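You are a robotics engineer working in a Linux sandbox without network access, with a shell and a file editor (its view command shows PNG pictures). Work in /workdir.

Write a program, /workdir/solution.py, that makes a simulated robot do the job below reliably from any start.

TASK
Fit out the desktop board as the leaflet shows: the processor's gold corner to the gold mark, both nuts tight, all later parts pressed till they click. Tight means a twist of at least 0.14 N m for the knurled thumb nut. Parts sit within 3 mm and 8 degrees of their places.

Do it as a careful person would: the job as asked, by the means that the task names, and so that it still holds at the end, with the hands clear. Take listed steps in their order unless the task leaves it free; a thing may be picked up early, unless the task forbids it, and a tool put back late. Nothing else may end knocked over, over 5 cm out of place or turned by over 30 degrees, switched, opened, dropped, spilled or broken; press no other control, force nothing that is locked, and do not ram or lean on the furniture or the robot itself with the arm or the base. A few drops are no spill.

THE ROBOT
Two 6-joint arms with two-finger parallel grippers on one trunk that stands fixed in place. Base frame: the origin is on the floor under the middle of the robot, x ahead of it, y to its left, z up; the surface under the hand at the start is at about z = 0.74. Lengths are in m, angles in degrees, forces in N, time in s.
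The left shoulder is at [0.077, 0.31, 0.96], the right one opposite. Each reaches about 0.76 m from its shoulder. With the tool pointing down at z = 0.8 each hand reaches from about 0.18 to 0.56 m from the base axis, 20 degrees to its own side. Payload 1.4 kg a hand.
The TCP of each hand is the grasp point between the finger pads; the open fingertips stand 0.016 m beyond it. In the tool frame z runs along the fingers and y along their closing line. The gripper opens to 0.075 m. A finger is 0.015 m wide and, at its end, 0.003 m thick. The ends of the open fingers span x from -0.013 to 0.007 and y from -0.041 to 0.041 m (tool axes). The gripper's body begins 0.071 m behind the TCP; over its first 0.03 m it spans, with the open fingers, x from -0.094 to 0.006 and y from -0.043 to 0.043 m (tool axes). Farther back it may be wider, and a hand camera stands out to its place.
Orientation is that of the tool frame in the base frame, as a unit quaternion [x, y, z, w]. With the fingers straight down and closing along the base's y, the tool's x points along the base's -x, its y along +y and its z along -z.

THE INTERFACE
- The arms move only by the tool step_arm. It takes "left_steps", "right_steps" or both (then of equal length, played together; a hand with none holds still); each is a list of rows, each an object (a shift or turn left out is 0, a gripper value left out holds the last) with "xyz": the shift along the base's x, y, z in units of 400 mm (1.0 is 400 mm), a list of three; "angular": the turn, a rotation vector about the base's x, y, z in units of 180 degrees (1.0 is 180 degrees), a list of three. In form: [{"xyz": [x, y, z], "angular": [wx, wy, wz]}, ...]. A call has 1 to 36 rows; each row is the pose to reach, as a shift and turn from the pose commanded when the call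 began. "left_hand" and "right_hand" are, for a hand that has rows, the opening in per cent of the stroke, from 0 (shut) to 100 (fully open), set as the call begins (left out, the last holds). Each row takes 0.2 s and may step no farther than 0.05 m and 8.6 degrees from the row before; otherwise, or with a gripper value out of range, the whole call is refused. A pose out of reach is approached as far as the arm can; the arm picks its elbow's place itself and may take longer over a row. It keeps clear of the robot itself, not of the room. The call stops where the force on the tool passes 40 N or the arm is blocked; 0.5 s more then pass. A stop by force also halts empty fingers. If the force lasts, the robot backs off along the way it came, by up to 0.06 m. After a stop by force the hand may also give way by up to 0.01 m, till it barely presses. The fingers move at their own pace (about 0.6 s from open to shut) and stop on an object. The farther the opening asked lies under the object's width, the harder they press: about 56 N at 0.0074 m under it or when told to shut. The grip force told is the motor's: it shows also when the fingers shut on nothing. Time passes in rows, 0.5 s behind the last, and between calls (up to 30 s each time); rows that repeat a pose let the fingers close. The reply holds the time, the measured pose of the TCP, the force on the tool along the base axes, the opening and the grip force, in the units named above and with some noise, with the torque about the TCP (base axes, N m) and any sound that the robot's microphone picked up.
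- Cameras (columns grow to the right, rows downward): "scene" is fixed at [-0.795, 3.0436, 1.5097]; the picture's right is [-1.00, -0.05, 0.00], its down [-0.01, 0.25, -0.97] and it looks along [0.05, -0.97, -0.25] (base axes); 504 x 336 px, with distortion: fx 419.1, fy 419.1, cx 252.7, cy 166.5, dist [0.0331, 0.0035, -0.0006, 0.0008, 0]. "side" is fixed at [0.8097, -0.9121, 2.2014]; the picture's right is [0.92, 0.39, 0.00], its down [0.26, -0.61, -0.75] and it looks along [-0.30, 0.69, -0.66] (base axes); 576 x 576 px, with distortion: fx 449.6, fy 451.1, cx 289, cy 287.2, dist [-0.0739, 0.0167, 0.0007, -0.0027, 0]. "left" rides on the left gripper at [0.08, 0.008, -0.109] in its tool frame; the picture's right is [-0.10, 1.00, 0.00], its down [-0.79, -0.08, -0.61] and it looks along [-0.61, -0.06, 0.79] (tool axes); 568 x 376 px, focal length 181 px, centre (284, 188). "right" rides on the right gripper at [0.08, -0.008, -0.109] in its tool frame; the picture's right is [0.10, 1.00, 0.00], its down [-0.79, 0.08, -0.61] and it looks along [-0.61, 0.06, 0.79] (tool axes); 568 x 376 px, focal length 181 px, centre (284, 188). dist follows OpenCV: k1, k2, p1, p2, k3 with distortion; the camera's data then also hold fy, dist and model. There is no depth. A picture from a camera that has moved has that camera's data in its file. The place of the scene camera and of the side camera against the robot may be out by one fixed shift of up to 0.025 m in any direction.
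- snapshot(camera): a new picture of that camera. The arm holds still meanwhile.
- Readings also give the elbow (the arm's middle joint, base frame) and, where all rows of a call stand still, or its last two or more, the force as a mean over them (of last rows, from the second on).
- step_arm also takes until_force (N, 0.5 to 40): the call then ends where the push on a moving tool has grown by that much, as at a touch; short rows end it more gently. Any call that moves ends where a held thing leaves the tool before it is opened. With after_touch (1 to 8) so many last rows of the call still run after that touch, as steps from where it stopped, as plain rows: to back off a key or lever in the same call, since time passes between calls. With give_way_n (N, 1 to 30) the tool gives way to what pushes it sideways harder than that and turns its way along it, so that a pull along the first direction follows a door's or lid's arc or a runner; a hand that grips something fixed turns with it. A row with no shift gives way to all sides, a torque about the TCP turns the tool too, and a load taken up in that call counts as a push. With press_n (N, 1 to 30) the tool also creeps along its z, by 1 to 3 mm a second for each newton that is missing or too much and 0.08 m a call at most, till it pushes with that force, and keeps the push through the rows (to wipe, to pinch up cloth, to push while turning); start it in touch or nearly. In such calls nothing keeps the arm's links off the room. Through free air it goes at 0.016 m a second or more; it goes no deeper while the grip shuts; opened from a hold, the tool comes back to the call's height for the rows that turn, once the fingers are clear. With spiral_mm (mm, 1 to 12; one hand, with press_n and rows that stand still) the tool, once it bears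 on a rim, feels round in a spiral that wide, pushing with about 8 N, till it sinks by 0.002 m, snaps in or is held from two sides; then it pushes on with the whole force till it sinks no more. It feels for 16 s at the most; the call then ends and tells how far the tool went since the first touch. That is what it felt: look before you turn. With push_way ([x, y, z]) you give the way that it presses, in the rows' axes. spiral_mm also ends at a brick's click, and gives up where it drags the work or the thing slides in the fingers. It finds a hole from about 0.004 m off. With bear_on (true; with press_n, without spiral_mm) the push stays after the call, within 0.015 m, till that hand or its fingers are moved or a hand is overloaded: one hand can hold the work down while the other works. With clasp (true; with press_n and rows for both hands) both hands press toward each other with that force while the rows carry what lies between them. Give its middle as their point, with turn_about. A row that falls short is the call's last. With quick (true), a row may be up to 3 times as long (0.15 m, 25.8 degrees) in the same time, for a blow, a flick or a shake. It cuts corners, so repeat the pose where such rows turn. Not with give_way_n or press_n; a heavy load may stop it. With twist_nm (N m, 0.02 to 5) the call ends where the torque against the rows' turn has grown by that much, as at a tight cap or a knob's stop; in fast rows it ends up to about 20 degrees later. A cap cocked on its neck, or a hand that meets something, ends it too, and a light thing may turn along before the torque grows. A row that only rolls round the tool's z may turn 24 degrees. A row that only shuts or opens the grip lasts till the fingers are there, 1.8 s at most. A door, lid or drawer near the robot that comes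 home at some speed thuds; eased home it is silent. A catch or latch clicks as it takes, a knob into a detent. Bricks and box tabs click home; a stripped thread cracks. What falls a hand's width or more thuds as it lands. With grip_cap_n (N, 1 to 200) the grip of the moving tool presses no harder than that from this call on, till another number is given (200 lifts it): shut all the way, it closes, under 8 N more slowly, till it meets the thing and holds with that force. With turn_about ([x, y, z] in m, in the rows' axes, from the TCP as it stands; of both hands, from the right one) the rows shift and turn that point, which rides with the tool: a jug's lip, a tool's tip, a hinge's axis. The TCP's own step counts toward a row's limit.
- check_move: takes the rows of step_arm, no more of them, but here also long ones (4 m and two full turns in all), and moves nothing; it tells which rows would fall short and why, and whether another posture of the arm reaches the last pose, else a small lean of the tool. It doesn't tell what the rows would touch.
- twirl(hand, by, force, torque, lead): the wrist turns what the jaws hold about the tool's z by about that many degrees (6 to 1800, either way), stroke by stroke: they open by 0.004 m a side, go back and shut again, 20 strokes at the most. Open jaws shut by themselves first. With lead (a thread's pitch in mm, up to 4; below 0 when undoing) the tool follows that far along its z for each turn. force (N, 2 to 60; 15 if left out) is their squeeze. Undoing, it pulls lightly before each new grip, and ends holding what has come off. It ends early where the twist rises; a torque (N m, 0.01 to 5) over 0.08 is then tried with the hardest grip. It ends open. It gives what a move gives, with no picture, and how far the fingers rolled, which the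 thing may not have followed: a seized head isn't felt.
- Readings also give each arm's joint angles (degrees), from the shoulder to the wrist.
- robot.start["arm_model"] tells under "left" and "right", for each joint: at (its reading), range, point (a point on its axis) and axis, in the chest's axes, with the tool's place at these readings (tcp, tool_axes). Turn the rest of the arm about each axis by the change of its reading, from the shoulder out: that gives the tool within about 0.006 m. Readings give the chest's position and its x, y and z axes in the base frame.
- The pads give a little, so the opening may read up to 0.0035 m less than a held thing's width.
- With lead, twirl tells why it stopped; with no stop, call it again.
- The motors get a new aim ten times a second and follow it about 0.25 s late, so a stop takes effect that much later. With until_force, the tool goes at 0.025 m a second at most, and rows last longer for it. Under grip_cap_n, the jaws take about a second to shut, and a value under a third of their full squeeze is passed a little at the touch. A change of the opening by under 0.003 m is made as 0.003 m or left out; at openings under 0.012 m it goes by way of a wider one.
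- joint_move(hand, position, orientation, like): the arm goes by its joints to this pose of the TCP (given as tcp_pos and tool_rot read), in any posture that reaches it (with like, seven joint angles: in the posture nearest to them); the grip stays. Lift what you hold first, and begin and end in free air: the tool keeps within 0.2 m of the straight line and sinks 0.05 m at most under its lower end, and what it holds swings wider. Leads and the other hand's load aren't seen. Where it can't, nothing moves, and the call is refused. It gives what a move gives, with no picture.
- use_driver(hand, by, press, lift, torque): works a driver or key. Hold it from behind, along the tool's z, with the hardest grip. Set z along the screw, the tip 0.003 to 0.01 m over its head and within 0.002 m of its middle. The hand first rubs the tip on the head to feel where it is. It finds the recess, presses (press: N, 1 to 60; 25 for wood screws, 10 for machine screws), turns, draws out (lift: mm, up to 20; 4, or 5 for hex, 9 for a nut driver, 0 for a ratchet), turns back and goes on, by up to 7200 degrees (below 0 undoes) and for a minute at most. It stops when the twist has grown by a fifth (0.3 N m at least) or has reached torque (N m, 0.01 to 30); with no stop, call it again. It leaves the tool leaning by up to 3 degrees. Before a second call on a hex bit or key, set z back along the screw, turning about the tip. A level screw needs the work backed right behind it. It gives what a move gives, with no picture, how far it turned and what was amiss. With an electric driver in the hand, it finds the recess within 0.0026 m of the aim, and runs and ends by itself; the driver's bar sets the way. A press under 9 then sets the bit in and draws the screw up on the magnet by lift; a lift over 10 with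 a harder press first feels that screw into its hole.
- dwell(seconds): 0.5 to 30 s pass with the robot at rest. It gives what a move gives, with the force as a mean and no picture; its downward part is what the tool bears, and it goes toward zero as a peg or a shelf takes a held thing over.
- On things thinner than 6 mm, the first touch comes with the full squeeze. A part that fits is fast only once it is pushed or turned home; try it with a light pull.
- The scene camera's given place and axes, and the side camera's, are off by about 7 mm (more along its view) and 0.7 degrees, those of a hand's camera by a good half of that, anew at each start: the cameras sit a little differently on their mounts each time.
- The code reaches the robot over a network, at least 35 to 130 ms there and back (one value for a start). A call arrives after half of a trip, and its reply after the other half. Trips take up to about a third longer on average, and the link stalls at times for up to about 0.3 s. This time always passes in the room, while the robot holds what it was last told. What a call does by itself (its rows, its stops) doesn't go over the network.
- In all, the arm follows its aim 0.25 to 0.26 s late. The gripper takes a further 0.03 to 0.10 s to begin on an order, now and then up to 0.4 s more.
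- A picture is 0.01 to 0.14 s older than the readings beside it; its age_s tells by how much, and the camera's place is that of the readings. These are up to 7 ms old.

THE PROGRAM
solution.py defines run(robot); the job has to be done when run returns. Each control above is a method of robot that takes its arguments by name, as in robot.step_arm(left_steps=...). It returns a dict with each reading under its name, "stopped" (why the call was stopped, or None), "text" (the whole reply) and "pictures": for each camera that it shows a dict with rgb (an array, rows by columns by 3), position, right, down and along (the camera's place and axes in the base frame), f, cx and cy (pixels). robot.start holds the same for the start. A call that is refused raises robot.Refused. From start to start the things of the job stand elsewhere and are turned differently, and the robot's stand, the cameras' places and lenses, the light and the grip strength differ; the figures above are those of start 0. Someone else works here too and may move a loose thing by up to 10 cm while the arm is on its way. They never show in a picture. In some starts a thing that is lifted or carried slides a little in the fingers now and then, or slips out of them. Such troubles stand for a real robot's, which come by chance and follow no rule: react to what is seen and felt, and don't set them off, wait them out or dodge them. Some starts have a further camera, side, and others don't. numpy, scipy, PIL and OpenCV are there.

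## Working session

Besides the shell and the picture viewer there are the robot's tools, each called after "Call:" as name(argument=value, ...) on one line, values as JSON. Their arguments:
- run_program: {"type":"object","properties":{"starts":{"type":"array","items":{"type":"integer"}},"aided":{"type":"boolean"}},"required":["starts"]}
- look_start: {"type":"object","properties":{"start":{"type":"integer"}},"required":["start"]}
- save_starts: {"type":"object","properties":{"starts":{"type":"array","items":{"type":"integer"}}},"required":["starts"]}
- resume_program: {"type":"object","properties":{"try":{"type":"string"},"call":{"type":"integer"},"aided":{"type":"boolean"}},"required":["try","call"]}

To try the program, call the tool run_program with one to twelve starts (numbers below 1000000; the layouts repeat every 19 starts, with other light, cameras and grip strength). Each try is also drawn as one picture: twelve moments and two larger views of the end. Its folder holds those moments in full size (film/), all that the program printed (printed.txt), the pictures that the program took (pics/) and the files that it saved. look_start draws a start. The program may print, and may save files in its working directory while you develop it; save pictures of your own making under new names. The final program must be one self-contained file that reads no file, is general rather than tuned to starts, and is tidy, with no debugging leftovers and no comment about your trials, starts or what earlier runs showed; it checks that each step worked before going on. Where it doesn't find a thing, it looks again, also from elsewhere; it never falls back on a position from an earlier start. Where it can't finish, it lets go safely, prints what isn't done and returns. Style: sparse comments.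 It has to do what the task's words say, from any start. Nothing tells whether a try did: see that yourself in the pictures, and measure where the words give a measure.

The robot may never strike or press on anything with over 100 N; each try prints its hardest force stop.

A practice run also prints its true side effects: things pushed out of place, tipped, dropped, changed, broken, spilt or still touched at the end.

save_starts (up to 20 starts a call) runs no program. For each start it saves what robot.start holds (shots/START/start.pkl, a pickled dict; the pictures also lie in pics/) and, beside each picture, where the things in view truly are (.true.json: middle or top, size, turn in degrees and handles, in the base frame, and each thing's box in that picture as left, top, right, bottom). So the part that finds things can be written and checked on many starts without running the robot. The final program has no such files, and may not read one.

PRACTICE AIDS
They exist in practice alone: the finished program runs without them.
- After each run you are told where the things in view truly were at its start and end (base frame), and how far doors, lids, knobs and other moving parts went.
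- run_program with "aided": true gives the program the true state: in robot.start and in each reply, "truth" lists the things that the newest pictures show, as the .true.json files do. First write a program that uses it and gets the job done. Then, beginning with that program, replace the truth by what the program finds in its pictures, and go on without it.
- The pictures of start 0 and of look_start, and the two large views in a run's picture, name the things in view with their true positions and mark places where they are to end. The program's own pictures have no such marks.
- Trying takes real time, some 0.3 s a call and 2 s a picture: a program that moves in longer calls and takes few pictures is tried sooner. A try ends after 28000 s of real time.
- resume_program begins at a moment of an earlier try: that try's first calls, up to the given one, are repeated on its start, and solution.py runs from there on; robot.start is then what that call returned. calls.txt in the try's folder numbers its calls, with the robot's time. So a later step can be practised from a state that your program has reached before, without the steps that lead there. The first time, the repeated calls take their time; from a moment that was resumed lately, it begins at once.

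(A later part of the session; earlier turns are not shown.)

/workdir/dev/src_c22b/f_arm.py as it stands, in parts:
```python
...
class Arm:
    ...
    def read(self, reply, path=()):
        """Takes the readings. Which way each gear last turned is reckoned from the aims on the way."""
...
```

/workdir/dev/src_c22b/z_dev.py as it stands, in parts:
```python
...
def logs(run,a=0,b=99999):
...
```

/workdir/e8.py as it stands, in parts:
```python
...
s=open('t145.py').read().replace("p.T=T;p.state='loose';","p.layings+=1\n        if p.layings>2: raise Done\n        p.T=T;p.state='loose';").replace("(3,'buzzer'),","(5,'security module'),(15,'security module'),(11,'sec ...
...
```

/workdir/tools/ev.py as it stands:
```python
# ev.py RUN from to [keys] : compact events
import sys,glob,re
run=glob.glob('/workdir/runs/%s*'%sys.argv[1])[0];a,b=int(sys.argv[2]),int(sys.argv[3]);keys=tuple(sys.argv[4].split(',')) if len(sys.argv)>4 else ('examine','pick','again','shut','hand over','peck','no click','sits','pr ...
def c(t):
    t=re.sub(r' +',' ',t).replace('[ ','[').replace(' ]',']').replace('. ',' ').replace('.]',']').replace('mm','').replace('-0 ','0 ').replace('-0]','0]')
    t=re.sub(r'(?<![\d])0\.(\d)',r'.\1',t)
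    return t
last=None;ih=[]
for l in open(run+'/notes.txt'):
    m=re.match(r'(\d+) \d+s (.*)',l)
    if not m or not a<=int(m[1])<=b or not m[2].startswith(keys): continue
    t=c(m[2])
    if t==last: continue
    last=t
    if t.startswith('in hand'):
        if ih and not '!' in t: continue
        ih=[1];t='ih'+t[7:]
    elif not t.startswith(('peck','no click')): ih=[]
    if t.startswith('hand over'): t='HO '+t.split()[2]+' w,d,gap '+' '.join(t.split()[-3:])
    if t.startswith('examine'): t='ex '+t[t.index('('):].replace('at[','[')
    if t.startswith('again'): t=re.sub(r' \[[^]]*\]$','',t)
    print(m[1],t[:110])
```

```bash
cd /workdir && for r in runs/049_*; do echo $r $(grep -E "heard" $r/notes.txt | grep -v "snap$" | cut -c1-60 | tr '\n' ';'); done; python3 tools/ev.py 049_start134 964 1210 '!!,peck,no click,sits,pressed,STUCK,pick,SLIP' | tail -50
```

```text
runs/049_start133 873 2466s !! heard: snap | stopped in row 5 (left hand): the;1283 3364s !! heard: snap | stopped in row 5 (right hand): t;
runs/049_start134 885 2531s !! heard: snap | stopped in row 4 (left hand): the;1030 2836s !! heard: pop;1234 3252s !! heard: snap | stopped in row 5 (right hand): t;1270 3322s !! heard: snap | stopped in row 4 (left hand): th;
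runs/049_start136 485 1357s !! heard: snap | stopped in row 5 (left hand): the;1040 2469s !! heard: pop;1209 2826s !! heard: snap | stopped in row 5 (right hand): t;
runs/049_start138 522 1487s !! heard: snap | stopped in row 5 (left hand): the;936 2252s !! heard: snap | stopped in row 5 (left hand): the;1162 2740s !! heard: snap | stopped in row 5 (right hand): t;1226 2890s !! heard: snap | stopped in row 5 (right hand): t;
runs/049_start141 463 1274s !! heard: snap | stopped in row 5 (left hand): the;1092 2613s !! heard: snap | stopped in row 5 (right hand): t;
runs/049_start142 787 1945s !! heard: snap | stopped in row 4 (right hand): th;848 2061s !! heard: snap | stopped in row 5 (right hand): th;1202 2852s !! heard: snap | stopped in row 5 (right hand): t;
runs/049_start145 841 2150s !! heard: snap | stopped in row 5 (left hand): the;1056 2697s !! heard: snap | stopped in row 4 (left hand): th;1228 3096s !! heard: snap | stopped in row 5 (right hand): t;
runs/049_start146 1026 2431s !! heard: snap | stopped in row 4 (right hand): t;
runs/049_start147 741 1878s !! heard: snap | stopped in row 5 (right hand): th;1017 2410s !! heard: snap | stopped in row 5 (left hand): th;
runs/049_start149 577 1554s !! heard: snap | stopped in row 5 (right hand): th;670 1740s !! heard: snap | stopped in row 5 (right hand): th;742 1860s !! heard: snap | stopped in row 4 (right hand): th;851 2087s !! heard: snap | stopped in row 4 (left hand): the;
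runs/049_start150 1185 3101s !! heard: snap | stopped in row 5 (right hand): t;1246 3217s !! heard: snap | stopped in row 5 (right hand): t;
runs/049_start151 1037 2634s !! heard: pop;1161 2863s !! heard: snap | stopped in row 5 (right hand): t;1322 3202s !! heard: thud, thud;
967 pick stick drive right at[483 -308 767] z[.03 .5 -.87] y[1 -.05 0] 22.0 38.0 9.6
1003 peck 3.7 [.2 2.1 5 -.9 0 -.3] 4.2 E(0 0 1 t1/1)
1023 peck 2.9 [.2 -2.9 3.8 -.8 .6 -.6] .8 E(0 0 0 t1/1)
1028 sits .98/.92/1.0 [.1 -3.3 4.1 -3.1 -.6 .1] E(0 0 0 t3/5)
1030 !! heard: pop
1037 !! stopped in row 4 (right hand): the arm was blocked (hand on something outside)
1054 pressed right at[570 -99 777] z[.34 .26 -.9] y[-.16 .96 .22] False
1055 sits .59/.98/.4! [2.8 -2.5 1.9 -2.4 3.9 2] E(3 0 -2 t5/5)
1063 !! stopped in row 5 (right hand): the arm was blocked (hand on something outside)
1067 !! stopped in row 4 (right hand): the arm was blocked (hand on something outside)
1080 pressed right at[573 -94 776] z[.17 .02 -.98] y[.98 .12 .17] False
1081 sits 1.07/.90/.7 [.3 -2.1 3.2 .9 -.5 1.1] E(0 1 -1 t1/5)
1084 pick stick drive right at[576 -97 779] z[.1 0 -.99] y[.99 .01 .1] 22.7 30.7 28.0
1107 pick stick drive right at[576 -96 780] z[.1 0 -.99] y[.99 .01 .1] 23.0 31.0 28.0
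1129 pick stick drive right at[578 -107 768] z[-.03 .82 -.57] y[-1 -.01 .04] 22.0 30.0 24.0
1148 !! stopped in row 7 (right hand): the force on the tool passed its limit at 40 N (the readings are from after 
1193 peck 1.4 [.2 .2 2.7 .5 -.5 -.1] 2.5 E(0 0 0 t1/1)
1198 sits .87/.91/.9 [-.5 -1.4 -.5 .2 .7 0] E(-1 -2 -2 t1/0)
1206 !! heard: snap
1208 pressed right at[570 -101 776] z[.4 .51 -.77] y[.02 .83 .56] True
```

```bash
cd /workdir && cat src/m_hand.py
```

```text
# ---------------------------------------------------------------- moving a hand

SHUT, SHOULDER = 0.00005, np.eye(6)[1]


class Stuck(Exception):
    """A step can't be finished."""


class Slipped(Exception):
    """A part has left the fingers."""

    def __init__(self, hand):
        super().__init__()
        self.hand = hand


class Hand(Arm):
    """An arm with its gripper, camera and load, in true terms."""

    RUN = DEG * np.array([1.2, 2.5, 2.2, 2.2, 2, 2])
    SIGNS = np.array(list(itertools.product((1, -1), repeat=6)))
    ROOM = 0.018

    def __init__(self, robot, side, cal):
        super().__init__(robot, side)
        self.cal, self.part, self.grasp, self.board = cal, None, None, None
        self.droop, self.runs, self.cast = np.zeros(6), 0, np.ones(3)
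        self.parking = ik(side, pose(pointing(35 * SIDE[side] * DEG), (0.27, 0.45 * SIDE[side], 0.98)))[0]

    @property
    def tool(self):
        return self.cal.tool(self.side, self.q, self.lag)

    def tools(self, path):
        """The tool's poses along a path of readings."""
        return self.cal.tool(self.side, path)

    @property
    def load(self):
        """The pose of the held part."""
        return self.tool @ self.grasp.G[0]

    def balls(self, opening=None):
        balls = hand_balls(self.opening if opening is None else opening)
        if self.part is None:
            return balls
        return np.vstack([balls, np.pad(apply(self.grasp.G[0], self.part.kind.hull), ((0, 0), (0, 1)))])

    def room(self, path, terrain, opening=None, berth=0.015):
        """The distance from things and, less a berth, from the other arm, along a path of readings."""
        if len(path) > 500:
            return np.concatenate([self.room(half, terrain, opening, berth) for half in np.array_split(path, 2)])
        tools, balls, other = self.tools(path), self.balls(opening), self.other
        links = np.pad(link_balls(self.side, path), ((0, 0), (0, 0), (0, 1)), constant_values=LINK_RADIUS)
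        theirs = link_balls(other.side, other.q)
        own = np.concatenate([np.dstack([apply(tools, balls[::3, :3]), np.tile(balls[::3, 3], (len(path), 1))]), links], 1)
        gaps = np.minimum(np.minimum(*hand_distance(apply(inv(other.tool), own[..., :3]), other.opening)),
                          norm(own[..., None, :3] - theirs).min(-1) - LINK_RADIUS)
        if other.part is not None:
            gaps = np.minimum(gaps, norm(own[..., None, :3] - apply(other.tool, other.balls()[-60::3, :3])).min(-1))
        wrists = np.minimum(norm(links[:, -1:, :3] - theirs[:-2]).min(1), norm(links[:, :-2, :3] - theirs[-1]).min(1)) - 0.14
        mast = norm(own[..., :2]) - own[..., 3] - 0.09
        return np.min([terrain.headroom(tools, balls), np.minimum((gaps - own[..., 3]).min(1), wrists) - berth, mast.min(1)], 0)

    def play(self, path, opening=None, **options):
        reply = super().play(path, opening, **options)
        if self.part is not None and opening is None and (self.opening < SHUT or 'left the' in (reply['stopped'] or '')):
            raise Slipped(self)
        return reply

    def follow(self, aims, pace=1.0, **options):
        path = [self.aim]
        for aim in np.clip(aims, LOW - 1.5 * DEG, HIGH + 1.5 * DEG):
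            path += self.ramp(path[-1], aim, pace)
        if abs(path[-1] - path[-2]).max() > 4 * DEG:
            path[-1:] = path[-2] + np.outer((0.6, 0.9, 1), path[-1] - path[-2])
        return self.play(path[1:], **options)

    def drive(self, aims, **options):
        """Goes through some aims. The other hand makes way if it is idle and the robot finds it too near."""
        reply, other = self.follow(aims, **options), self.other
        if 'other arm' in reply['text'] and self.part is not None and other.part is None:
            away = (shoulder(other.side) - other.tool[:3, 3]) * (1, 1, 0)
            other.follow(other.ahead(other.line(other.tool, shifted(other.tool, 0.03 * away / norm(away) + 0.02 * Z), 0.012)))
            reply = self.follow(aims[-1:], **options)
        return reply

    def ahead(self, path):
        """The aims that lead the joints along a path against their friction."""
        sag, band = friction(self.side, path[0])
        pull, aims = np.clip((self.aim - self.q - self.droop - sag) / band, -1, 1), []
        for before, q in zip(path, path[1:]):
            pull = np.where(abs(q - before) < 0.02 * DEG, pull, np.sign(q - before))
            aims.append(self.aim_for(q, pull))
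        return aims

    def aim_for(self, q, pull=0):
        sag, band = friction(self.side, q)
        return q + self.droop + sag + pull * band

    def line(self, start, end, step):
        """Readings along the straight way between two poses."""
        change = difference(end, start)
        shares = np.linspace(0, 1, 2 + int(max(norm(change[:3]) / step, norm(change[3:]) / (5 * DEG))))
        poses = np.array([moved(start, change * share) for share in shares])
        path = self.cal.reach(self.side, poses)[0]
        fixes = [self.cal.readings(self.side, poses[k]) - path[k] for k in (0, -1)]
        return path + fixes[0] + np.outer(shares, fixes[1] - fixes[0])

    def glide(self, T, step=0.008, **options):
        path = self.line(self.tool, T, step)
        path[0] = self.q
        return self.drive(self.ahead(path), **options)

    def way_up(self, q, terrain, opening):
        """Readings from q upward to where the hand is well clear of everything."""
        start = self.tools(q[None])[0]
        for lean in (0, 0.5, 1.5):
            inward = (shoulder(self.side) - start[:3, 3]) * (1, 1, 0)
            path, reach = self.cal.reach(self.side, shifted(start, np.outer(np.arange(12) * 0.015, Z + lean * inward)))
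            path += q - path[0]
            clear = terrain.headroom(self.tools(path), self.balls(opening)) > self.ROOM + 0.002
            if clear.any() and (reach[1:clear.argmax() + 1] > 0).all():
                return path[:clear.argmax() + 1]
        return path[:3]

    def route(self, start, goal, terrain, opening, detour):
        """Readings from start to goal that keep clear, by way of others if need be."""
        def room(*stops):
            least = self.room(np.array(stops), terrain, opening).min()
            for a, b in zip(stops, stops[1:]):
                if least > best[0]:
                    path = np.linspace(a, b, 3 + int(abs(b - a) @ (0.55, 0.55, 0.4, 0.25, 0.25, 0.15) / 0.02))
                    least = min(least, self.room(path, terrain, opening).min())
            return least

        needed = min(self.ROOM, self.room(np.array([start, goal]), terrain, opening).min() - 0.002)
        best, chance, rise = (-1, None), np.random.default_rng(detour), DEG * np.array([0, -22, 8, 0, 0, 0])
        for size in [0] * (not detour) + list(np.linspace(0.2, 3, 70)) + list(np.linspace(0.05, 1.5, 60)):
            shake = chance.normal(size=(2, 6)) * DEG * (8, 5, 8, 10, 10, 15) * size
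            ends = [start + (goal - start) * share for share in np.sort(chance.uniform(-0.1, 1.1, 2))]
            vias = np.clip(ends + rise * min(size, 1.3) + shake, np.maximum(LOW, -115 * DEG) + 8 * DEG, HIGH - 8 * DEG)
            stops = [start, *vias, goal] if size else [start, goal]
            best = max(best, (room(*stops), stops), key=lambda way: way[0])
            if best[0] > needed:
                break
        if best[0] < min(needed, 0.005):
            raise Stuck('the %s arm finds no free way' % self.side)
        return best[1]

    def travel(self, goal, terrain, opening=None):
        """Goes to a pose, or to joint readings, over everything on the way. Where the robot balks, it tries a slow detour."""
        goal = goal if goal.ndim == 1 else self.cal.readings(self.side, goal)
        self.board = None
        for detour in range(3):
            widest, self.droop, self.runs = max(self.opening, opening or 0), np.zeros(6), 0
            up, down = self.way_up(self.q, terrain, widest), self.way_up(goal, terrain, widest)[::-1]
            across = self.route(up[-1], down[0], terrain, widest, detour)
            aims = self.ahead([*up, *across[1:], *down[1:]])
            if opening is not None and len(up) > 1:
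                self.drive(aims[:len(up) - 1], rest=0)
                aims = aims[len(up) - 1:]
            reply = self.drive(aims, opening=opening, rest=4, pace=1 / (1 + detour))
            if self.adrift:
                self.stay()
            if not reply['stopped'] or 'out of reach' in reply['text'] and abs(self.q - goal).max() < 7 * DEG:
                return
            if 'out of reach' not in reply['text'] and detour:
                break
        raise Stuck('the %s arm met something on its way' % self.side)

    def park(self, terrain):
        if abs(self.q - self.parking).max() > 8 * DEG:
            self.travel(self.parking, terrain)

    def run_in(self, T, terrain, way=-Z, length=0.0):
        """Comes to a pose along a way. Each joint takes a run at it, since short moves stick."""
        if self.adrift:
            self.stay()
            self.droop, self.runs = np.zeros(6), 0
        path = self.line(shifted(T, -way * length), T, 0.004)
        moving = abs(path[-1] - path[0]) > 1 * DEG
        path[:, ~moving] = path[-1, ~moving]
        trend = self.cal.readings(self.side, T) - self.cal.readings(self.side, shifted(T, -way * max(length, 0.01)))
        signs = self.SIGNS[((self.SIGNS * trend > 0) | ~(moving | (np.arange(6) == 1) & (way[2] < -0.9))).all(1)]
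        runs = signs * np.maximum(self.RUN - abs(path[-1] - path[0]), 0.3 * self.RUN)
        tools = self.tools((path[0] - runs[:, None] * np.array([0.3, 0.6, 1])[:, None]).reshape(-1, 6))
        room = terrain.clearance(tools, self.balls()).reshape(len(runs), 3)
        back = tools[2::3, :3, 3] - T[:3, 3]
        cost = norm(np.cross(back, way)) + 0.5 * back @ way - 4 * np.minimum(room - (0.002, 0.004, 0.006), 0).sum(1)
        best = np.argmin(cost + (path[0, 2] - runs[:, 2] < LOW[2]))
        path += self.cal.readings(self.side, T, signs[best]) - path[-1]
        start = path[0] - runs[best]
        path = [*np.linspace(start, path[0], 5)[1:], *path[1:][:100 * bool(length)]]
        self.drive(self.ahead([self.q, start - runs[best] * 0.2]) * 2 + [self.aim_for(q, signs[best]) for q in path], rest=3)
        note('run', self.side, path[-1], self.q, signs[best], self.aim, self.part and self.part.kind.name)
        self.runs, self.adrift = self.runs + 1, self.adrift or abs(self.droop).max() > 1.9 * DEG
        self.droop = np.clip(self.droop + np.clip(path[-1] - self.q, -1.5 * DEG, 1.5 * DEG) / min(self.runs + 1, 4), -2 * DEG, 2 * DEG)

    def bearing(self, force, point, q, pull=0):
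        """The aim with which the arm, at the readings q, bears down on a point with a force."""
        return self.aim_for(q, pull) - force * jacobian(self.side, q, point)[2] / STIFFNESS

    def push(self, point, *stages):
        """Bears down lightly. Each stage gives a force and the readings at which it is meant."""
        aims = [self.aim]
        for force, q in stages:
            aims += list(aims[-1] + np.outer((0.35, 0.7, 1, 1), self.bearing(force, point, q, SHOULDER) - aims[-1]))
        self.drive(aims[1:-1])

    def press(self, forces, point, q, clicks):
        """Presses harder and harder till there has been a click, each time briefly, as the joints may not lag for long."""
        for force in forces:
            if self.clicks == clicks:
                hard, light = np.clip([self.bearing(f, point, q, SHOULDER) for f in (force, 5)], LOW - 1.5 * DEG, HIGH + 1.5 * DEG)
                reply = self.play(self.ramp(self.aim, hard, 2.8) + [hard] * 2 + self.ramp(hard, light, 2.8), rest=1, quick=True)
                note('push', force, self.clicks - clicks)
                if reply['stopped']:
                    self.push(point, (5, q))

    def relax(self, point):
        """Takes the force off but for a light touch."""
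        self.drive(np.linspace(self.aim, self.bearing(3, point, self.q), 4)[1:])

    def sink(self, height, point):
        """Lowers a point with the shoulder alone, which leaves the other joints as they are. It aims beyond, lest it stick."""
        start, goal = self.q, self.q - SHOULDER * height / jacobian(self.side, self.q, point)[2, 1]
        self.drive([self.aim_for(q, SHOULDER * pull) for q, pull in zip(np.linspace(self.q, goal, 5)[1:], (1.1, 1.25, 1.4, 1.55))])
        note('sink', '%.2f %.2f %.2f' % ((goal - start)[1] / DEG, (self.q - start)[1] / DEG, friction(self.side, goal)[1][1] / DEG))
        return goal

    def grip(self, opening, **options):
        self.play([self.aim], opening=opening, **options)

    def shut(self):
        """Closes the fingers. Tells whether they press on something."""
        for _ in range(3):
            self.grip(0)
            if self.reply[self.side + '_finger_force'] > 15:
                return self.opening > SHUT
        return False

    def look(self):
        view, other = self.picture(), self.other
        view.other = other.tool, other.opening, link_balls(other.side, other.q)
        self.frame(view)
        return view

    def frame(self, view):
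        """Places a picture's camera by the present calibration, and masks what it shows of the arms."""
        view.doubt = self.cal.predict(view)
        if view.board is not None:
            view.camera = self.cal.board @ inv(view.board)
            view.tool = view.camera @ inv(self.cal.mount(self.side))
        tool, opening, links = view.other
        view.hand = [(fingers(view.opening), view.tool), (fingers(opening), tool)]
        corners = 0.04 * np.array(list(itertools.product((-1, 1), repeat=3)))
        bodies = bodies_of([(palm(opening), tool), (CAMERA_CASE, tool)]) + [centre + corners for centre in links]
        view.arm = [body for body in bodies if apply(inv(view.camera), body)[:, 2].min() > 0]
        view.palm = outline_mask(view.camera, bodies_of([(palm(view.opening), view.tool)]), 3)
        view.blocked = view.palm | outline_mask(view.camera, view.arm, 3)
        balance(view, self.cast, self.cal.board)
        self.cast = view.gain
```

```bash
cd /workdir && cat > t160.py <<'E'
import sys
exec(open('tools/dev.py').read())
run,a,b=sys.argv[1],int(sys.argv[2]),int(sys.argv[3])
S,L,R=logs(run,a,b)
for n,name,kw,r in L:
    if a<=n<=b and name!='snapshot':
        print(n,name,{k:v for k,v in kw.items()},*[(s[0],(np.array(r[s+'_tcp_pos'])*1e3).round().astype(int),quat_axes(r[s+'_tool_rot'])[:,2].round(2) if 'quat_axes' in globals() else np.round(r[s+'_tool_rot'],2),np.round(r[s+'_ft_force']).astype(int),round(r[s+'_grip_width']*1e3)) for s in sys.argv[4].split(',')])
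E
cat tools/dev.py | head -30; grep -n "^def " src/a_geom.py; (ulimit -v 3000000; timeout 200 python3 -u t160.py 049_start134 1022 1033 right,left)
```

```text
exec(open('/workdir/tools/base.py').read());exec(open('/workdir/src/z_dev.py').read())
def note(*a,view=None,show=()):
    if a[0]!='run': print(' '.join(fmt(x) for x in a))
class NoRobot:
    start=None;Refused=Exception
def job_of(run,name='state'): return resume(NoRobot(),glob.glob('runs/%s*'%run)[0]+'/%s.pkl'%name)
def put(hand,T,opening=None):
    hand.q=hand.aim=hand.cal.readings(hand.side,T)
    if opening is not None: hand.opening=opening
def synth(job,camera,extra=()):
    th=job.scene.around()+list(extra)
    for h in job.hands.values():
        th+=[(fingers(h.opening),h.tool),(palm(h.opening),h.tool)]+([(h.part.model,h.load)] if h.part else [])
    th=[(m,T) for m,T in th if apply(inv(camera)@T,m.corners)[:,2].min()>0.003 or m is BOARD]
    c,f,n,o=render(th,camera,(0,0,568,376),1);c[0]=MAT
    return np.clip(c[f],0,255).astype(np.uint8)[::-1,::-1].copy()
def view_of(d):
    v=View.__new__(View);v.__dict__.update(d);v.pixels=cv2.imdecode(d['pixels'],1);v.blocked=np.zeros((HEIGHT,WIDTH),np.uint8)
    v.hand=[(fingers(v.opening),v.tool),(fingers(v.other[1]),v.other[0])];return v
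20:def turn(axis, angle):
29:def rx(angle):
33:def ry(angle):
37:def rz(angle):
41:def pose(R=np.eye(3), p=(0, 0, 0)):
47:def inv(T):
52:def apply(T, points):
57:def rotvec(R):
61:def rotmat(w):
65:def moved(T, step):
70:def shifted(T, shift):
74:def difference(A, B):
79:def norm(v):
83:def spread(shift, angle):
98:def shoulder(side):
102:def chain(side, q):
113:def fk(side, q):
117:def told_pose(side, q):
123:def jacobian(side, q, point=None):
128:def ik(side, T, error=np.zeros(6)):
150:def pointing(yaw=0.0, tilt=0.0, roll=0.0):
155:def weight_torque(side, q):
1024 step_arm {} ('r', array([ 585, -106,  776]), array([ 0.72,  0.65,  0.15, -0.2 ]), array([ 4, -1,  4]), 21) ('l', array([542,  20, 915]), array([ 0.74,  0.44, -0.08,  0.5 ]), array([-2,  1,  2]), 75)
1025 step_arm {'right_hand': 38.93333053588867} ('r', array([ 586, -107,  775]), array([ 0.72,  0.65,  0.15, -0.2 ]), array([6, 0, 4]), 29) ('l', array([542,  20, 914]), array([ 0.74,  0.44, -0.08,  0.5 ]), array([-1,  0,  2]), 75)
1026 step_arm {} ('r', array([ 582, -111,  791]), array([ 0.72,  0.64,  0.14, -0.2 ]), array([ 8,  2, -2]), 29) ('l', array([542,  20, 914]), array([ 0.74,  0.44, -0.08,  0.5 ]), array([-2,  0,  2]), 75)
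1029 step_arm {} ('r', array([ 582, -111,  792]), array([ 0.72,  0.64,  0.14, -0.2 ]), array([ 8,  2, -3]), 29) ('l', array([271, 450, 979]), array([-0.3 ,  0.95,  0.  , -0.01]), array([-2, -1, -4]), 75)
1030 step_arm {} ('r', array([ 565, -118,  851]), array([ 0.72,  0.65,  0.13, -0.2 ]), array([ 8,  1, -2]), 29) ('l', array([271, 450, 979]), array([-0.3 ,  0.95,  0.  , -0.01]), array([-1, -1, -3]), 75)
1031 step_arm {'right_hand': 0.0} ('r', array([ 570, -103,  793]), array([-0.01,  0.98,  0.13,  0.15]), array([1, 0, 3]), 0) ('l', array([272, 450, 980]), array([-0.3 ,  0.95,  0.  , -0.01]), array([ 0, -1, -4]), 75)
1033 step_arm {} ('r', array([ 570, -101,  779]), array([-0.02,  0.98,  0.13,  0.15]), array([2, 0, 3]), 0) ('l', array([272, 450, 980]), array([-0.3 ,  0.95,  0.  , -0.  ]), array([-1, -1, -3]), 75)
```

```bash
cd /workdir && cat > tools/tr.py <<'E'
# tr.py RUN a b name : truth history of things (changes only)
import sys
exec(open('tools/dev.py').read())
run,a,b,key=sys.argv[1],int(sys.argv[2]),int(sys.argv[3]),sys.argv[4]
S,L,R=logs(run,a,b);last={}
for n,name,kw,r in L:
    if a<=n<=b and r.get('truth'):
        th=r['truth'];th=th['things'] if isinstance(th,dict) else th
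        for t in th:
            if key in t['name']:
                c=np.array(t['centre'])*1e3;v=np.r_[c,t.get('tilt',0)]
                if t['name'] not in last or abs(v-last[t['name']]).max()>1.5:
                    last[t['name']]=v;print(n,t['name'][:30],c.round().astype(int),'tilt',t.get('tilt'),'turn',t.get('turn',t.get('yaw')))
E
(ulimit -v 3000000; timeout 200 python3 -u tools/tr.py 049_start134 690 1270 'fan'; python3 -u tools/tr.py 049_start151 440 1400 'fan' ;timeout 200 python3 -u t160.py 049_start151 1030 1040 right,left); python3 tools/ev.py 049_start151 839 1120 '!!,peck,no click,sits,pressed,STUCK,pick,SLIP,shut,hand,lay'
```

```text
690 cooler fan [512 -91 821] tilt 1 turn 179.0
690 twin fan video card [636 202 781] tilt 0 turn -93.0
692 cooler fan [514 -89 809] tilt 1 turn -180.0
696 cooler fan [513 -90 803] tilt 1 turn -180.0
700 cooler fan [514 -90 801] tilt 0 turn -180.0
1100 cooler fan [512 -88 804] tilt 5 turn -176.0
1101 cooler fan [507 -87 804] tilt 0 turn -178.0
440 cooler fan [509 -88 822] tilt 1 turn -89.0
440 twin fan video card [651 211 781] tilt 0 turn -90.0
441 cooler fan [516 -91 808] tilt 1 turn -90.0
444 cooler fan [515 -89 809] tilt 1 turn -89.0
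449 cooler fan [514 -90 807] tilt 1 turn -90.0
450 cooler fan [514 -89 809] tilt 1 turn -90.0
451 cooler fan [514 -89 807] tilt 0 turn -90.0
454 cooler fan [513 -89 805] tilt 0 turn -90.0
455 cooler fan [514 -90 803] tilt 0 turn -90.0
459 cooler fan [514 -90 801] tilt 0 turn -90.0
571 twin fan video card [646 211 782] tilt 9 turn -91.0
572 twin fan video card [644 211 806] tilt 23 turn -90.0
574 twin fan video card [471 -71 870] tilt 53 turn -37.0
578 twin fan video card [470 -71 868] tilt 53 turn -37.0
580 twin fan video card [470 -71 866] tilt 53 turn -36.0
584 twin fan video card [ 632 -439  751] tilt 88 turn 149.0
586 twin fan video card [ 635 -437  750] tilt 88 turn 150.0
587 twin fan video card [ 636 -435  749] tilt 89 turn 149.0
1037 cooler fan [518 -84 805] tilt 1 turn -102.0
1030 step_arm {} ('r', array([561, -39, 770]), array([-0.22,  0.95,  0.06,  0.22]), array([-12,  -6,   4]), 0) ('l', array([270, 450, 974]), array([-0.3 ,  0.95,  0.  , -0.01]), array([ 0, -1,  0]), 75)
1031 step_arm {} ('r', array([561, -39, 770]), array([-0.22,  0.95,  0.06,  0.22]), array([-5, -2,  3]), 0) ('l', array([270, 450, 974]), array([-0.3 ,  0.95,  0.  , -0.01]), array([0, 0, 0]), 75)
1032 step_arm {} ('r', array([563, -40, 793]), array([-0.22,  0.95,  0.06,  0.22]), array([ 1,  1, -4]), 0) ('l', array([270, 450, 974]), array([-0.3 ,  0.95,  0.  , -0.01]), array([ 0,  0, -1]), 75)
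1034 step_arm {} ('r', array([565, -39, 810]), array([-0.22,  0.95,  0.06,  0.22]), array([ 4,  3, -3]), 0) ('l', array([270, 450, 974]), array([-0.3 ,  0.95,  0.  , -0.01]), array([0, 0, 0]), 75)
1035 step_arm {'right_hand': 100.0} ('r', array([595,  28, 820]), array([ 0.78, -0.56,  0.11, -0.25]), array([-4, -3,  2]), 74) ('l', array([270, 450, 974]), array([-0.3 ,  0.95,  0.  , -0.01]), array([0, 0, 0]), 75)
1037 step_arm {} ('r', array([ 269, -449,  978]), array([ 0.3 ,  0.95,  0.  , -0.01]), array([ 5, -3,  3]), 74) ('l', array([270, 450, 974]), array([-0.3 ,  0.95,  0.  , -0.01]), array([1, 0, 1]), 75)
1038 step_arm {'left_hand': 0.0} ('r', array([ 269, -448,  977]), array([ 0.3 ,  0.95,  0.  , -0.01]), array([ 5, -2,  1]), 74) ('l', array([575, -21, 804]), array([ 0.28,  0.91, -0.07,  0.3 ]), array([ 2, -2,  3]), 0)
1040 step_arm {} ('r', array([ 268, -448,  977]), array([ 0.3 ,  0.95,  0.  , -0.01]), array([ 4, -2,  1]), 74) ('l', array([581, -17, 788]), array([ 0.28,  0.91, -0.07,  0.3 ]), array([ 1, -1,  2]), 0)
841 pick clock cell left at[592 129 768] z[.24 -.25 -.94] y[.92 -.24 .3] 10.6 21.8 16.2
851 shut 6.9 [10.6] 57
855 lay down at[338 -163 740] z[0 0 1] y[0 1 0] at[337 -161 741] z[.01 -.01 1] y[0 1 .01]
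862 pick clock cell right at[326 -175 766] z[.02 .61 -.79] y[.98 -.15 -.09] 3.2 19.2 13.6
869 pick clock cell right at[320 -155 767] z[.22 -.56 -.8] y[-.91 -.42 .05] 3.2 19.2 13.3
874 pick clock cell right at[329 -161 756] z[.13 -.32 -.94] y[-.93 -.36 0] 20.1 36.1 8.0
881 shut 18.0 [20.1] 57
885 HO right w,d,gap 3.2 16.0 [2.7]
889 shut 1.9 [3.2] 57
895 HO left w,d,gap 3.2 16.0 [5.7]
899 shut 2.0 [3.2] 57
919 HO right w,d,gap 3.2 22.0 [7]
923 shut 2.1 [3.2] 57
929 HO left w,d,gap 3.2 18.0 [10]
933 shut .00 [3.2] 44
939 HO left w,d,gap 20.1 18.0 [-3.2]
942 HO left w,d,gap 3.2 18.0 [10]
946 shut .00 [3.2] 44
950 STUCK there is no way to get the clock cell to its place
953 lay down at[393 20 764] z[.33 .57 -.75] y[-.34 -.67 -.66] at[391 21 765] z[.32 .58 -.75] y[-.35 -.66 -.66]
957 pick clock cell left at[391 21 766] z[.11 .18 -.98] y[.87 -.49 .01] 3.2 19.2 13.6
964 shut 2.1 [3.2] 57
968 HO left w,d,gap 3.2 16.0 [5.2]
972 shut 1.9 [3.2] 57
988 peck -.8 [-.5 -.2 .2 .9 .5 -.1] 7.2 E(-1 -2 1 t1/141)
990 !! stopped in row 5 (right hand): the arm was blocked
994 !! stopped in row 4 (right hand): the arm was blocked
1000 no click None [-.3 -.6 0 1.8 .4 -.4] 6.7 E(0 -1 1 t2/141)
1004 sits .57/.95/.7 [.2 .3 -.8 .6 .5 -1.2] E(0 -2 0 t1/150)
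1014 !! stopped in row 4 (right hand): the force on the tool passed its limit at 40 N (the readings are from after 
1019 !! stopped in row 4 (right hand): the arm was blocked (hand on something outside)
1023 !! stopped in row 5 (right hand): the arm was blocked (hand on something outside)
1032 pressed right at[574 -31 792] z[.45 .23 -.86] y[-.46 .89 -.01] False
1033 sits .15/.96/.2 [0 -.1 -.7 .2 0 .1] E(0 0 0 t0/152)
1036 sits .89/.98/1.0 [.3 -.5 .1 .2 0 .2] E(0 -1 1 t0/152)
1037 !! heard: pop
1044 !! stopped in row 5 (left hand): the force on the tool passed its limit at 40 N (the readings are from after t
1048 !! stopped in row 5 (left hand): the arm was blocked (hand on something outside)
1052 !! stopped in row 4 (left hand): the arm was blocked (hand on something outside)
1065 pressed left at[573 -20 792] z[.54 -.34 -.77] y[.53 .85 0] False
1066 sits .59/.87/.4 [-.4 -.6 0 .2 -.1 .3] E(0 -1 1 t0/150)
1069 pick clock cell right at[583 -38 789] z[.03 .58 -.81] y[1 -.03 .01] 3.2 12.8 24.0
1080 shut 1.8 [3.2] 57
1094 peck -1.9 [-.5 -.1 -.5 -2.8 .5 .5] 8.8 E(-1 -1 0 t3/150)
1097 !! stopped in row 4 (right hand): the arm was blocked
1103 no click None [-.5 -1 -.5 -2.1 .5 .6] 8.8 E(0 -1 0 t2/150)
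1107 sits .86/.96/1.0 [-.3 -.8 -.7 .1 .9 -.2] E(0 -1 0 t1/150)
1116 !! stopped in row 5 (right hand): the arm was blocked (hand on something outside)
```

```bash
cd /workdir && cat src/j_scene.py; python3 tools/ev.py 049_start134 47 313 'examine,pick,shut,SLIP,refind,STUCK,!!,stock' | cut -c1-150 | head -40; (ulimit -v 3000000; timeout 200 python3 -u tools/tr.py 049_start134 40 320 'processor')
```

```text
# ---------------------------------------------------------------- what lies where

class Scene:
    def __init__(self, board, kinds, views):
        self.board, self.views = board, list(views)
        self.parts = [Part(kind, k) for kind in kinds for k in range(len(kind.seats))]
        self.yaws = np.arctan2(board[1, 0], board[0, 0]) + np.arange(-16, 16.1, 1) * DEG
        self.pads, self.walls = [], []
        self.find_ground()

    def things(self, but=()):
        return [(p.model, p.T) for p in self.parts if p.T is not None and p.state != 'held' and p not in but]

    def around(self, but=()):
        return [(BOARD, self.board)] + self.pads + self.things(but)

    def terrain(self, but=()):
        return Terrain(self.around(but) + self.walls)

    def loose(self, but):
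        """The room beside the parts that a touch would shift or topple."""
        return Terrain(self.things([p for p in self.parts if p is but or p.state == 'seated']), 0)

    def covered(self, view):
        return view.blocked | outline_mask(view.camera, bodies_of([(BOARD, self.board)] + view.hand + self.walls), 1)

    def backdrop(self, view):
        """The pixels that show the hand, the board or what is beyond the table."""
        if view.backdrop is None:
            sight = rays(view.camera, np.stack(np.indices((HEIGHT, WIDTH), np.float32)[::-1], -1))
            ground = view.camera[:3, 3] + sight * ((TABLE_Z - view.camera[2, 3]) / np.minimum(sight[..., 2:], -1e-6))
            ground = (ground - self.board[:3, 3]) @ self.board[:3, :2]
            within = lambda low, high: ((ground > low) & (ground < high)).all(-1)
            pads = outline_mask(view.camera, bodies_of(self.pads))
            rim = np.ones((5, 5))
            zones = (within(self.mat[0] - 0.008, self.mat[1] + 0.008) & (cv2.erode(pads, rim) == 0), cv2.dilate(pads, rim) > 0,
                     ~within(self.mat[0] + 0.008, self.mat[1] - 0.008) & (cv2.erode(pads, rim) == 0))
            view.strange = strangeness(view, zones)
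            view.backdrop = self.covered(view) | ~within(*self.table)
        return view.backdrop

    def hider(self, but=()):
        bodies, masks = bodies_of(self.things(but)), {}

        def hidden(view):
            if view not in masks:
                masks[view] = self.backdrop(view) | outline_mask(view.camera, bodies, 1)
            return masks[view]
        return hidden

    def grounds(self, views):
        """A chart of some views, with how much the mat, a pad and the bare table show at each place of it."""
        chart = Chart(views, TABLE_Z + 0.003, self.covered)
        seen = [tones(v.crop((0, 0, WIDTH, HEIGHT))) for v in views]
        mat, pink = [chart.blend([np.float32(likeness(s, colour * 0.9, 0.35, 0.2) > -4) for s in seen]) for colour in GROUNDS[:2]]
        return chart, mat, pink, [np.clip((-s[..., 2] - 0.135) / 0.06, -1, 1) for s in seen]

    def find_pad(self, k, views, grounds):
        """Finds the rack on the left or the pad on the right, and with it the parts that come on it."""
        (chart, mat, pink, wood), model = grounds, (RACK, PAD)[k]
        local = (chart.points - self.board[:3, 3]) @ self.board[:3, :2]
        inside = ((local > self.mat[0] - 0.012) & (local < self.mat[1] + 0.012)).all(-1) & ((local[..., 1] < 0) == k)
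        votes = np.where(inside, pink, 0) - mat - np.maximum(chart.blend(wood), 0)
        guesses = [best_place(chart, votes, self.yaws, [(*np.c_[model.low, model.high][:2], 1)])] + [T for _, T in self.pads[k:k + 1]]
        covariance = spread(np.array([4, 4, 0.05]), np.array([0.05, 0.05, 1.5]))
        clear = clearest(views, guesses[-1][:3, 3], 0.1, self.covered, 3)
        T = max((Fit(model, T, covariance, clear, lambda v: v.hand, (2, 1, 1)) for T in guesses), key=lambda f: f.share * f.count).T
        self.pads[k:k + 1] = [(model, T)]
        self.floor = Terrain([(BOARD, self.board)] + self.pads)
        for part in self.parts:
            if part.state == 'home' and part.home[0] == k:
                part.T = T @ pose(p=np.array(part.home[1]) * MM)

    def find_ground(self):
        """Finds the mat, the two pads on it and the leaflet behind."""
        chart, mat, _, wood = grounds = self.grounds(self.views)
        local = (chart.points - self.board[:3, 3]) @ self.board[:3, :2]
        on_mat = morph(mat > 0.6, cv2.MORPH_OPEN, 0.008) & (abs(local) < (0.3, 0.5)).all(-1)
        low, high = self.mat = np.percentile(local[on_mat], (0.3, 99.7), axis=0)
        for k in (0, 1):
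            self.find_pad(k, self.views, grounds)
        bodies = bodies_of(self.things())
        votes = np.maximum(chart.blend(wood, [outline_mask(v.camera, bodies, 3) for v in self.views]), 2 * mat - 1)
        votes *= (local[..., 0] > 0.125) & (abs(local[..., 1]) < 0.36)
        edge = [((-0.012, 0.05), (-0.235, 0.235), 1), ((0, 0.05), (-0.21, 0.21), -1)]
        self.walls.append((LEAFLET, best_place(chart, votes, self.yaws, edge)))
        self.table = low - (0.03, 0.03), high + (0.16, 0.012)
        self.on_table = ((local > self.table[0]) & (local < self.table[1])).all(-1)

    def level(self, places):
        return self.floor.height(places)

    def settle(self, kind, T):
        """Lets a part sink and tip till it rests on what lies under it."""
        for _ in range(2):
            points, middle = apply(T, kind.hull), apply(T, kind.model.middle)
            slopes = np.c_[np.ones(len(points)), (points - middle)[:, 1::-1] * (1, -1)]
            step = linprog((1, 0, 0), -slopes, points[:, 2] - self.level(points), bounds=[(None, None)] + [(-0.2, 0.2)] * 2).x
            T = pose(rotmat([*step[1:], 0]), middle + step[0] * Z) @ shifted(T, -middle)
        return T

    def search(self, kind, views, place, reach, hidden, most=1):
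        """The likeliest poses of a part within reach of a place, each with its score and the share of it that agrees."""
        views = clearest(views, place, kind.radius, hidden, 3)
        match = Match(kind.skin, views, place, 1.5 * kind.radius + reach, hidden)
        step = max(0.004, kind.radius / 5)
        offsets = np.arange(-int(reach / step), int(reach / step) + 1) * step
        at = place + np.array(list(itertools.product(offsets, offsets, [0])))
        at[:, 2] = np.minimum(self.level(at), TABLE_Z + 0.005)
        starts, odds, found = [], [], []
        for rest in kind.rests:
            turns = kind.turns if rest in ('up', 'down') else 1
            yaws = np.arange(0, 2 * np.pi / turns - 0.01, np.pi / 8) if turns else np.zeros(1)
            poses = kind.lying(rest, yaws[:, None], at)
            score = match.rate(poses.reshape(-1, 4, 4))[0].reshape(len(yaws), -1)
            best = np.argsort(-score.max(1))[:4 + 2 * most]
            starts.append(poses[best, score.argmax(1)[best]])
            odds += [1 if rest in kind.usual else 0.8] * len(best)
        poses, scores = match.climb(np.vstack(starts), step / 2, np.pi / 16)
        for k in np.argsort(-scores * odds):
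            if len(found) < most and all(kind.apart(poses[k], f[0])[1] > 25 * DEG for f in found):
                (score,), (area,) = match.rate(poses[[k]])
                (wider,), (wide_area,) = match.rate(poses[[k]], 1.35)
                score = (score - max(0, wider - score + 0.2 * (wide_area - area))) * odds[k]
                found.append((poses[k], score, score / (area + 0.05 * kind.radius ** 2)))
        return found

    def blobs(self, views, hidden):
        """The places on the table that show something unknown, each with its size, and how well each place is seen."""
        chart = Chart(views, TABLE_Z + 0.01, hidden)
        strange = chart.blend([v.strange for v in views]) * self.on_table
        return peaks(blur(strange, 1) > 0.45, chart, 0.0022, 0.009), chart

    def unexplained(self, views):
        """The places on the mat that show something unknown, or that no view shows well."""
        found, chart = self.blobs(views, self.hider())
        local = (chart.points - self.board[:3, 3]) @ self.board[:3, :2]
        free = self.terrain().height(chart.points) < TABLE_Z + 0.012
        unseen = (chart.seen < 0.08) & free & ((local > self.mat[0]) & (local < self.mat[1])).all(-1) & (abs(local) > 0.13).any(-1)
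        gaps = peaks(unseen, chart, 0.007, 0.06)
        return [place for place, size in found if size > 0.004][:5] + [place for place, _ in gaps][:4]

    def review(self, views, but):
        """Checks the loose parts that these views show well, and gives up those that have been moved."""
        moved_parts = []
        for part in self.parts:
            if views and part is not but and part.state == 'loose' and part.T is not None:
                hidden, view = self.hider([part]), views[0]
                if sharpness(view, part.middle) > 0.4 and in_sight(view, apply(part.T, part.kind.hull), hidden(view)).all():
                    if self.search(part.kind, views, part.middle, 0.006, hidden)[0][2] < 0.1:
                        moved_parts.append(part)
        for part in moved_parts:
            note('gone', part.kind.name, part.middle)
            part.lose(part.middle)

    def find_missing(self, views, least=0.15):
        if views and any(part.T is None for part in self.parts):
            self.find([part for part in self.parts if part.T is None], views, least)

    def find(self, parts, views, least=0.15):
        """Looks for parts all over the table. What explains the most is taken first."""
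        for part in parts:
            part.T, part.trust = None, 0
        hidden, found = self.hider(), []
        for place, size in self.blobs(views, hidden)[0]:
            for kind in {p.kind: 0 for p in parts}:
                sizes = np.sort(kind.model.high - kind.model.low)
                if size > 0.12 * sizes[1]:
                    found.append((kind, *self.search(kind, views, place, 0.005 + 0.25 * kind.radius, hidden)[0], None))
        while found:
            best = max(found, key=lambda f: f[2] * max(f[3], 0))
            found = [f for f in found if f is not best]
            kind, T, score, share, judged = best
            place = apply(T, kind.model.middle)
            waiting = [p for p in parts if p.kind is kind and p.T is None and all(norm(place - d) > 0.012 for d in p.decoys)]
            if share < least or not waiting:
                continue
            if judged is hidden:
                waiting[0].T, waiting[0].trust = T, share
                hidden = self.hider()
            elif all(norm(place - p.middle) > 0.4 * (kind.radius + p.kind.radius) or p.state == 'held'
                     for p in self.parts if p.T is not None):
                found.append((kind, *self.search(kind, views, place, 0.004, hidden)[0], hidden))
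47 ex ((1.10 .80 .56) (1.05 .88 .53) (.87 .59 .46) (.76 .58 .46)) [529 -495 745] z[.96 .29 0] y[.29 -.96 -.01] E?
47 stock cooler(571,-335).91 thumb (363,-155)1.00 thumb (698,-261)1.00 fan(742,-361).67 square(572,324).77 long h
49 ex ((1.09 .88 1)) [404 -282 752] z[0 0 1] y[.05 1 0] E(0 0 0 t0/0)
49 pick processor right at[404 -283 770] z[.01 .17 -.99] y[1 -.05 0] 40.0 56.0 9.1
53 shut 38.7 [40] 57
56 !! stopped in row 6 (right hand): the held thing left the tool
58 SLIP processor at[510 -145 827] z[-.07 -.03 1] y[-.02 1 .03]
61 refind .35 at[491 -218 740] z[0 0 1] y[-.05 1 0]
63 ex ((.56 .63 .88) (.55 .55 .79) (.55 .52 .79) (.53 .56 .80)) [493 -215 758] z[-.21 -.29 .94] y[-.08 .96 .28] E
65 ex ((.35 .27 .83) (.25 .24 .83) (.20 .26 .85) (.28 .18 .87)) [493 -198 775] z[.24 -.29 .93] y[-.94 .17 .29] E(
65 refind .35 None
73 refind .20 None
95 stock proces(350,-77).40 cooler(570,-333).91 thumb (697,-261).38 thumb nut? fan(742,-359).68 square(572,323).7
97 ex ((.61 .34 .30) (.44 .26 .30) (.43 .25 .31) (.40 .28 .30)) [354 -77 739] z[.04 .02 1] y[.5 .86 -.03] E(-136 
97 ex ((.45 .48 .34) (.45 .44 .35) (.39 .38 .18) (.33 .34 .26)) [363 -75 750] z[-.52 -.85 -.01] y[-.85 .52 0] E(-
99 ex ((1.10 .95 .51) (.95 .92 .48) (.80 .59 .39) (.72 .52 .39)) [698 -263 740] z[0 0 1] y[-.54 .84 0] E(0 0 0 t0
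101 ex ((.51 .33 .65) (.50 .33 .60) (.55 .43 .54) (.55 .42 .52)) [378 -145 746] z[-.52 -.86 .01] y[-.86 .52 0] E?
101 ex ((1.04 .91 .69) (.80 .66 .63) (.66 .44 .58) (.64 .40 .57)) [364 -155 740] z[0 -.01 1] y[.26 .97 .01] E(1 0 
111 stock proces(351,-77).26 cooler(570,-333).91 thumb (698,-262)1.00 thumb (363,-154)1.00 fan(742,-359).68 square
114 ex ((.60 .29 .33) (.60 .28 .34) (.50 .39 .32) (.47 .25 .34)) [352 -78 740] z[0 -.01 1] y[.33 .94 .01] E(-138 1
116 ex ((1.08 .83 .55) (1.07 .84 .52) (.80 .62 .48) (.75 .59 .43)) [530 -496 745] z[.95 .3 0] y[.3 -.95 -.02] E?
119 stock proces(352,-79).30 cooler(570,-333).91 thumb (698,-262)1.00 thumb (363,-154)1.00 fan(742,-359).68 square
122 ex ((.46 .23 .33) (.44 .25 .32) (.43 .27 .34) (.43 .26 .33)) [354 -80 740] z[0 0 1] y[-.13 -.99 0] E(-136 139 
122 stock proces(352,-79).30 cooler(570,-333).91 thumb (698,-262)1.00 thumb (363,-154)1.00 fan(742,-359).68 square
124 ex ((.51 .27 .32) (.49 .26 .31) (.53 .32 .31) (.53 .31 .31)) [354 -81 740] z[0 0 1] y[.99 .14 0] E(-136 138 -3
127 ex ((.59 .40 .24) (.52 .30 .27) (.54 .42 .24) (.30 .15 .26)) [350 -79 739] z[-.04 -.04 1] y[-.88 .47 -.02] E(-
129 ex ((.66 .39 .34) (.60 .41 .37) (.54 .23 .34) (.56 .34 .33)) [360 -80 737] z[.04 -.07 1] y[.87 -.48 -.07] E(-1
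129 refind .15 None
153 stock proces(349,-75).24 cooler(572,-333).85 thumb (362,-151).58 thumb (698,-258).50 fan(741,-363).67 square(5
155 ex ((.48 .31 .32) (.46 .29 .29) (.43 .31 .29) (.42 .26 .29)) [354 -81 740] z[.01 0 1] y[.99 .11 -.01] E(-136 1
157 ex ((1.12 .94 .67) (.97 .98 .65)) [363 -155 740] z[0 0 1] y[.37 .93 0] E(0 0 0 t0/0)
160 ex ((1.06 .87 .47) (.75 .61 .48) (.61 .36 .45) (.54 .41 .41)) [698 -262 740] z[0 -.01 1] y[-.33 .94 .01] E(0 1
162 ex ((1.10 .86 .53) (1.05 .85 .55) (.85 .60 .43) (.79 .60 .44)) [546 -490 745] z[-.95 -.3 0] y[-.3 .95 .01] E?
174 stock proces(351,-78).28 cooler(572,-333).85 thumb (363,-154)1.00 thumb (698,-262)1.00 fan(741,-363).67 square
177 ex ((.49 .33 .36) (.45 .35 .35) (.48 .22 .35) (.45 .24 .34)) [352 -78 740] z[0 0 1] y[.89 -.47 0] E(-138 141 -
177 stock proces(352,-78).30 cooler(572,-333).85 thumb (363,-154)1.00 thumb (698,-262)1.00 fan(741,-363).67 square
179 ex ((.51 .32 .31) (.47 .33 .31) (.43 .28 .31) (.36 .23 .32)) [354 -75 740] z[0 0 1] y[-.86 .51 0] E(-136 144 -
182 stock proces(352,-79).28 cooler(572,-333).85 thumb (363,-154)1.00 thumb (698,-262)1.00 fan(741,-363).67 square
185 ex ((.50 .25 .33) (.48 .27 .33) (.47 .26 .33) (.39 .24 .33)) [354 -80 740] z[0 0 1] y[-.99 .14 0] E(-136 139 -
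187 ex ((.62 .56 .30) (.57 .42 .34) (.52 .35 .30) (.39 .21 .27)) [356 -74 741] z[-.13 .06 .99] y[.5 .87 .01] E(-13
40 desktop processor [ 404 -282  756] tilt 0 turn -93.0
54 desktop processor [ 403 -283  777] tilt 0 turn -93.0
56 desktop processor [ 490 -219  746] tilt 6 turn -86.0
```

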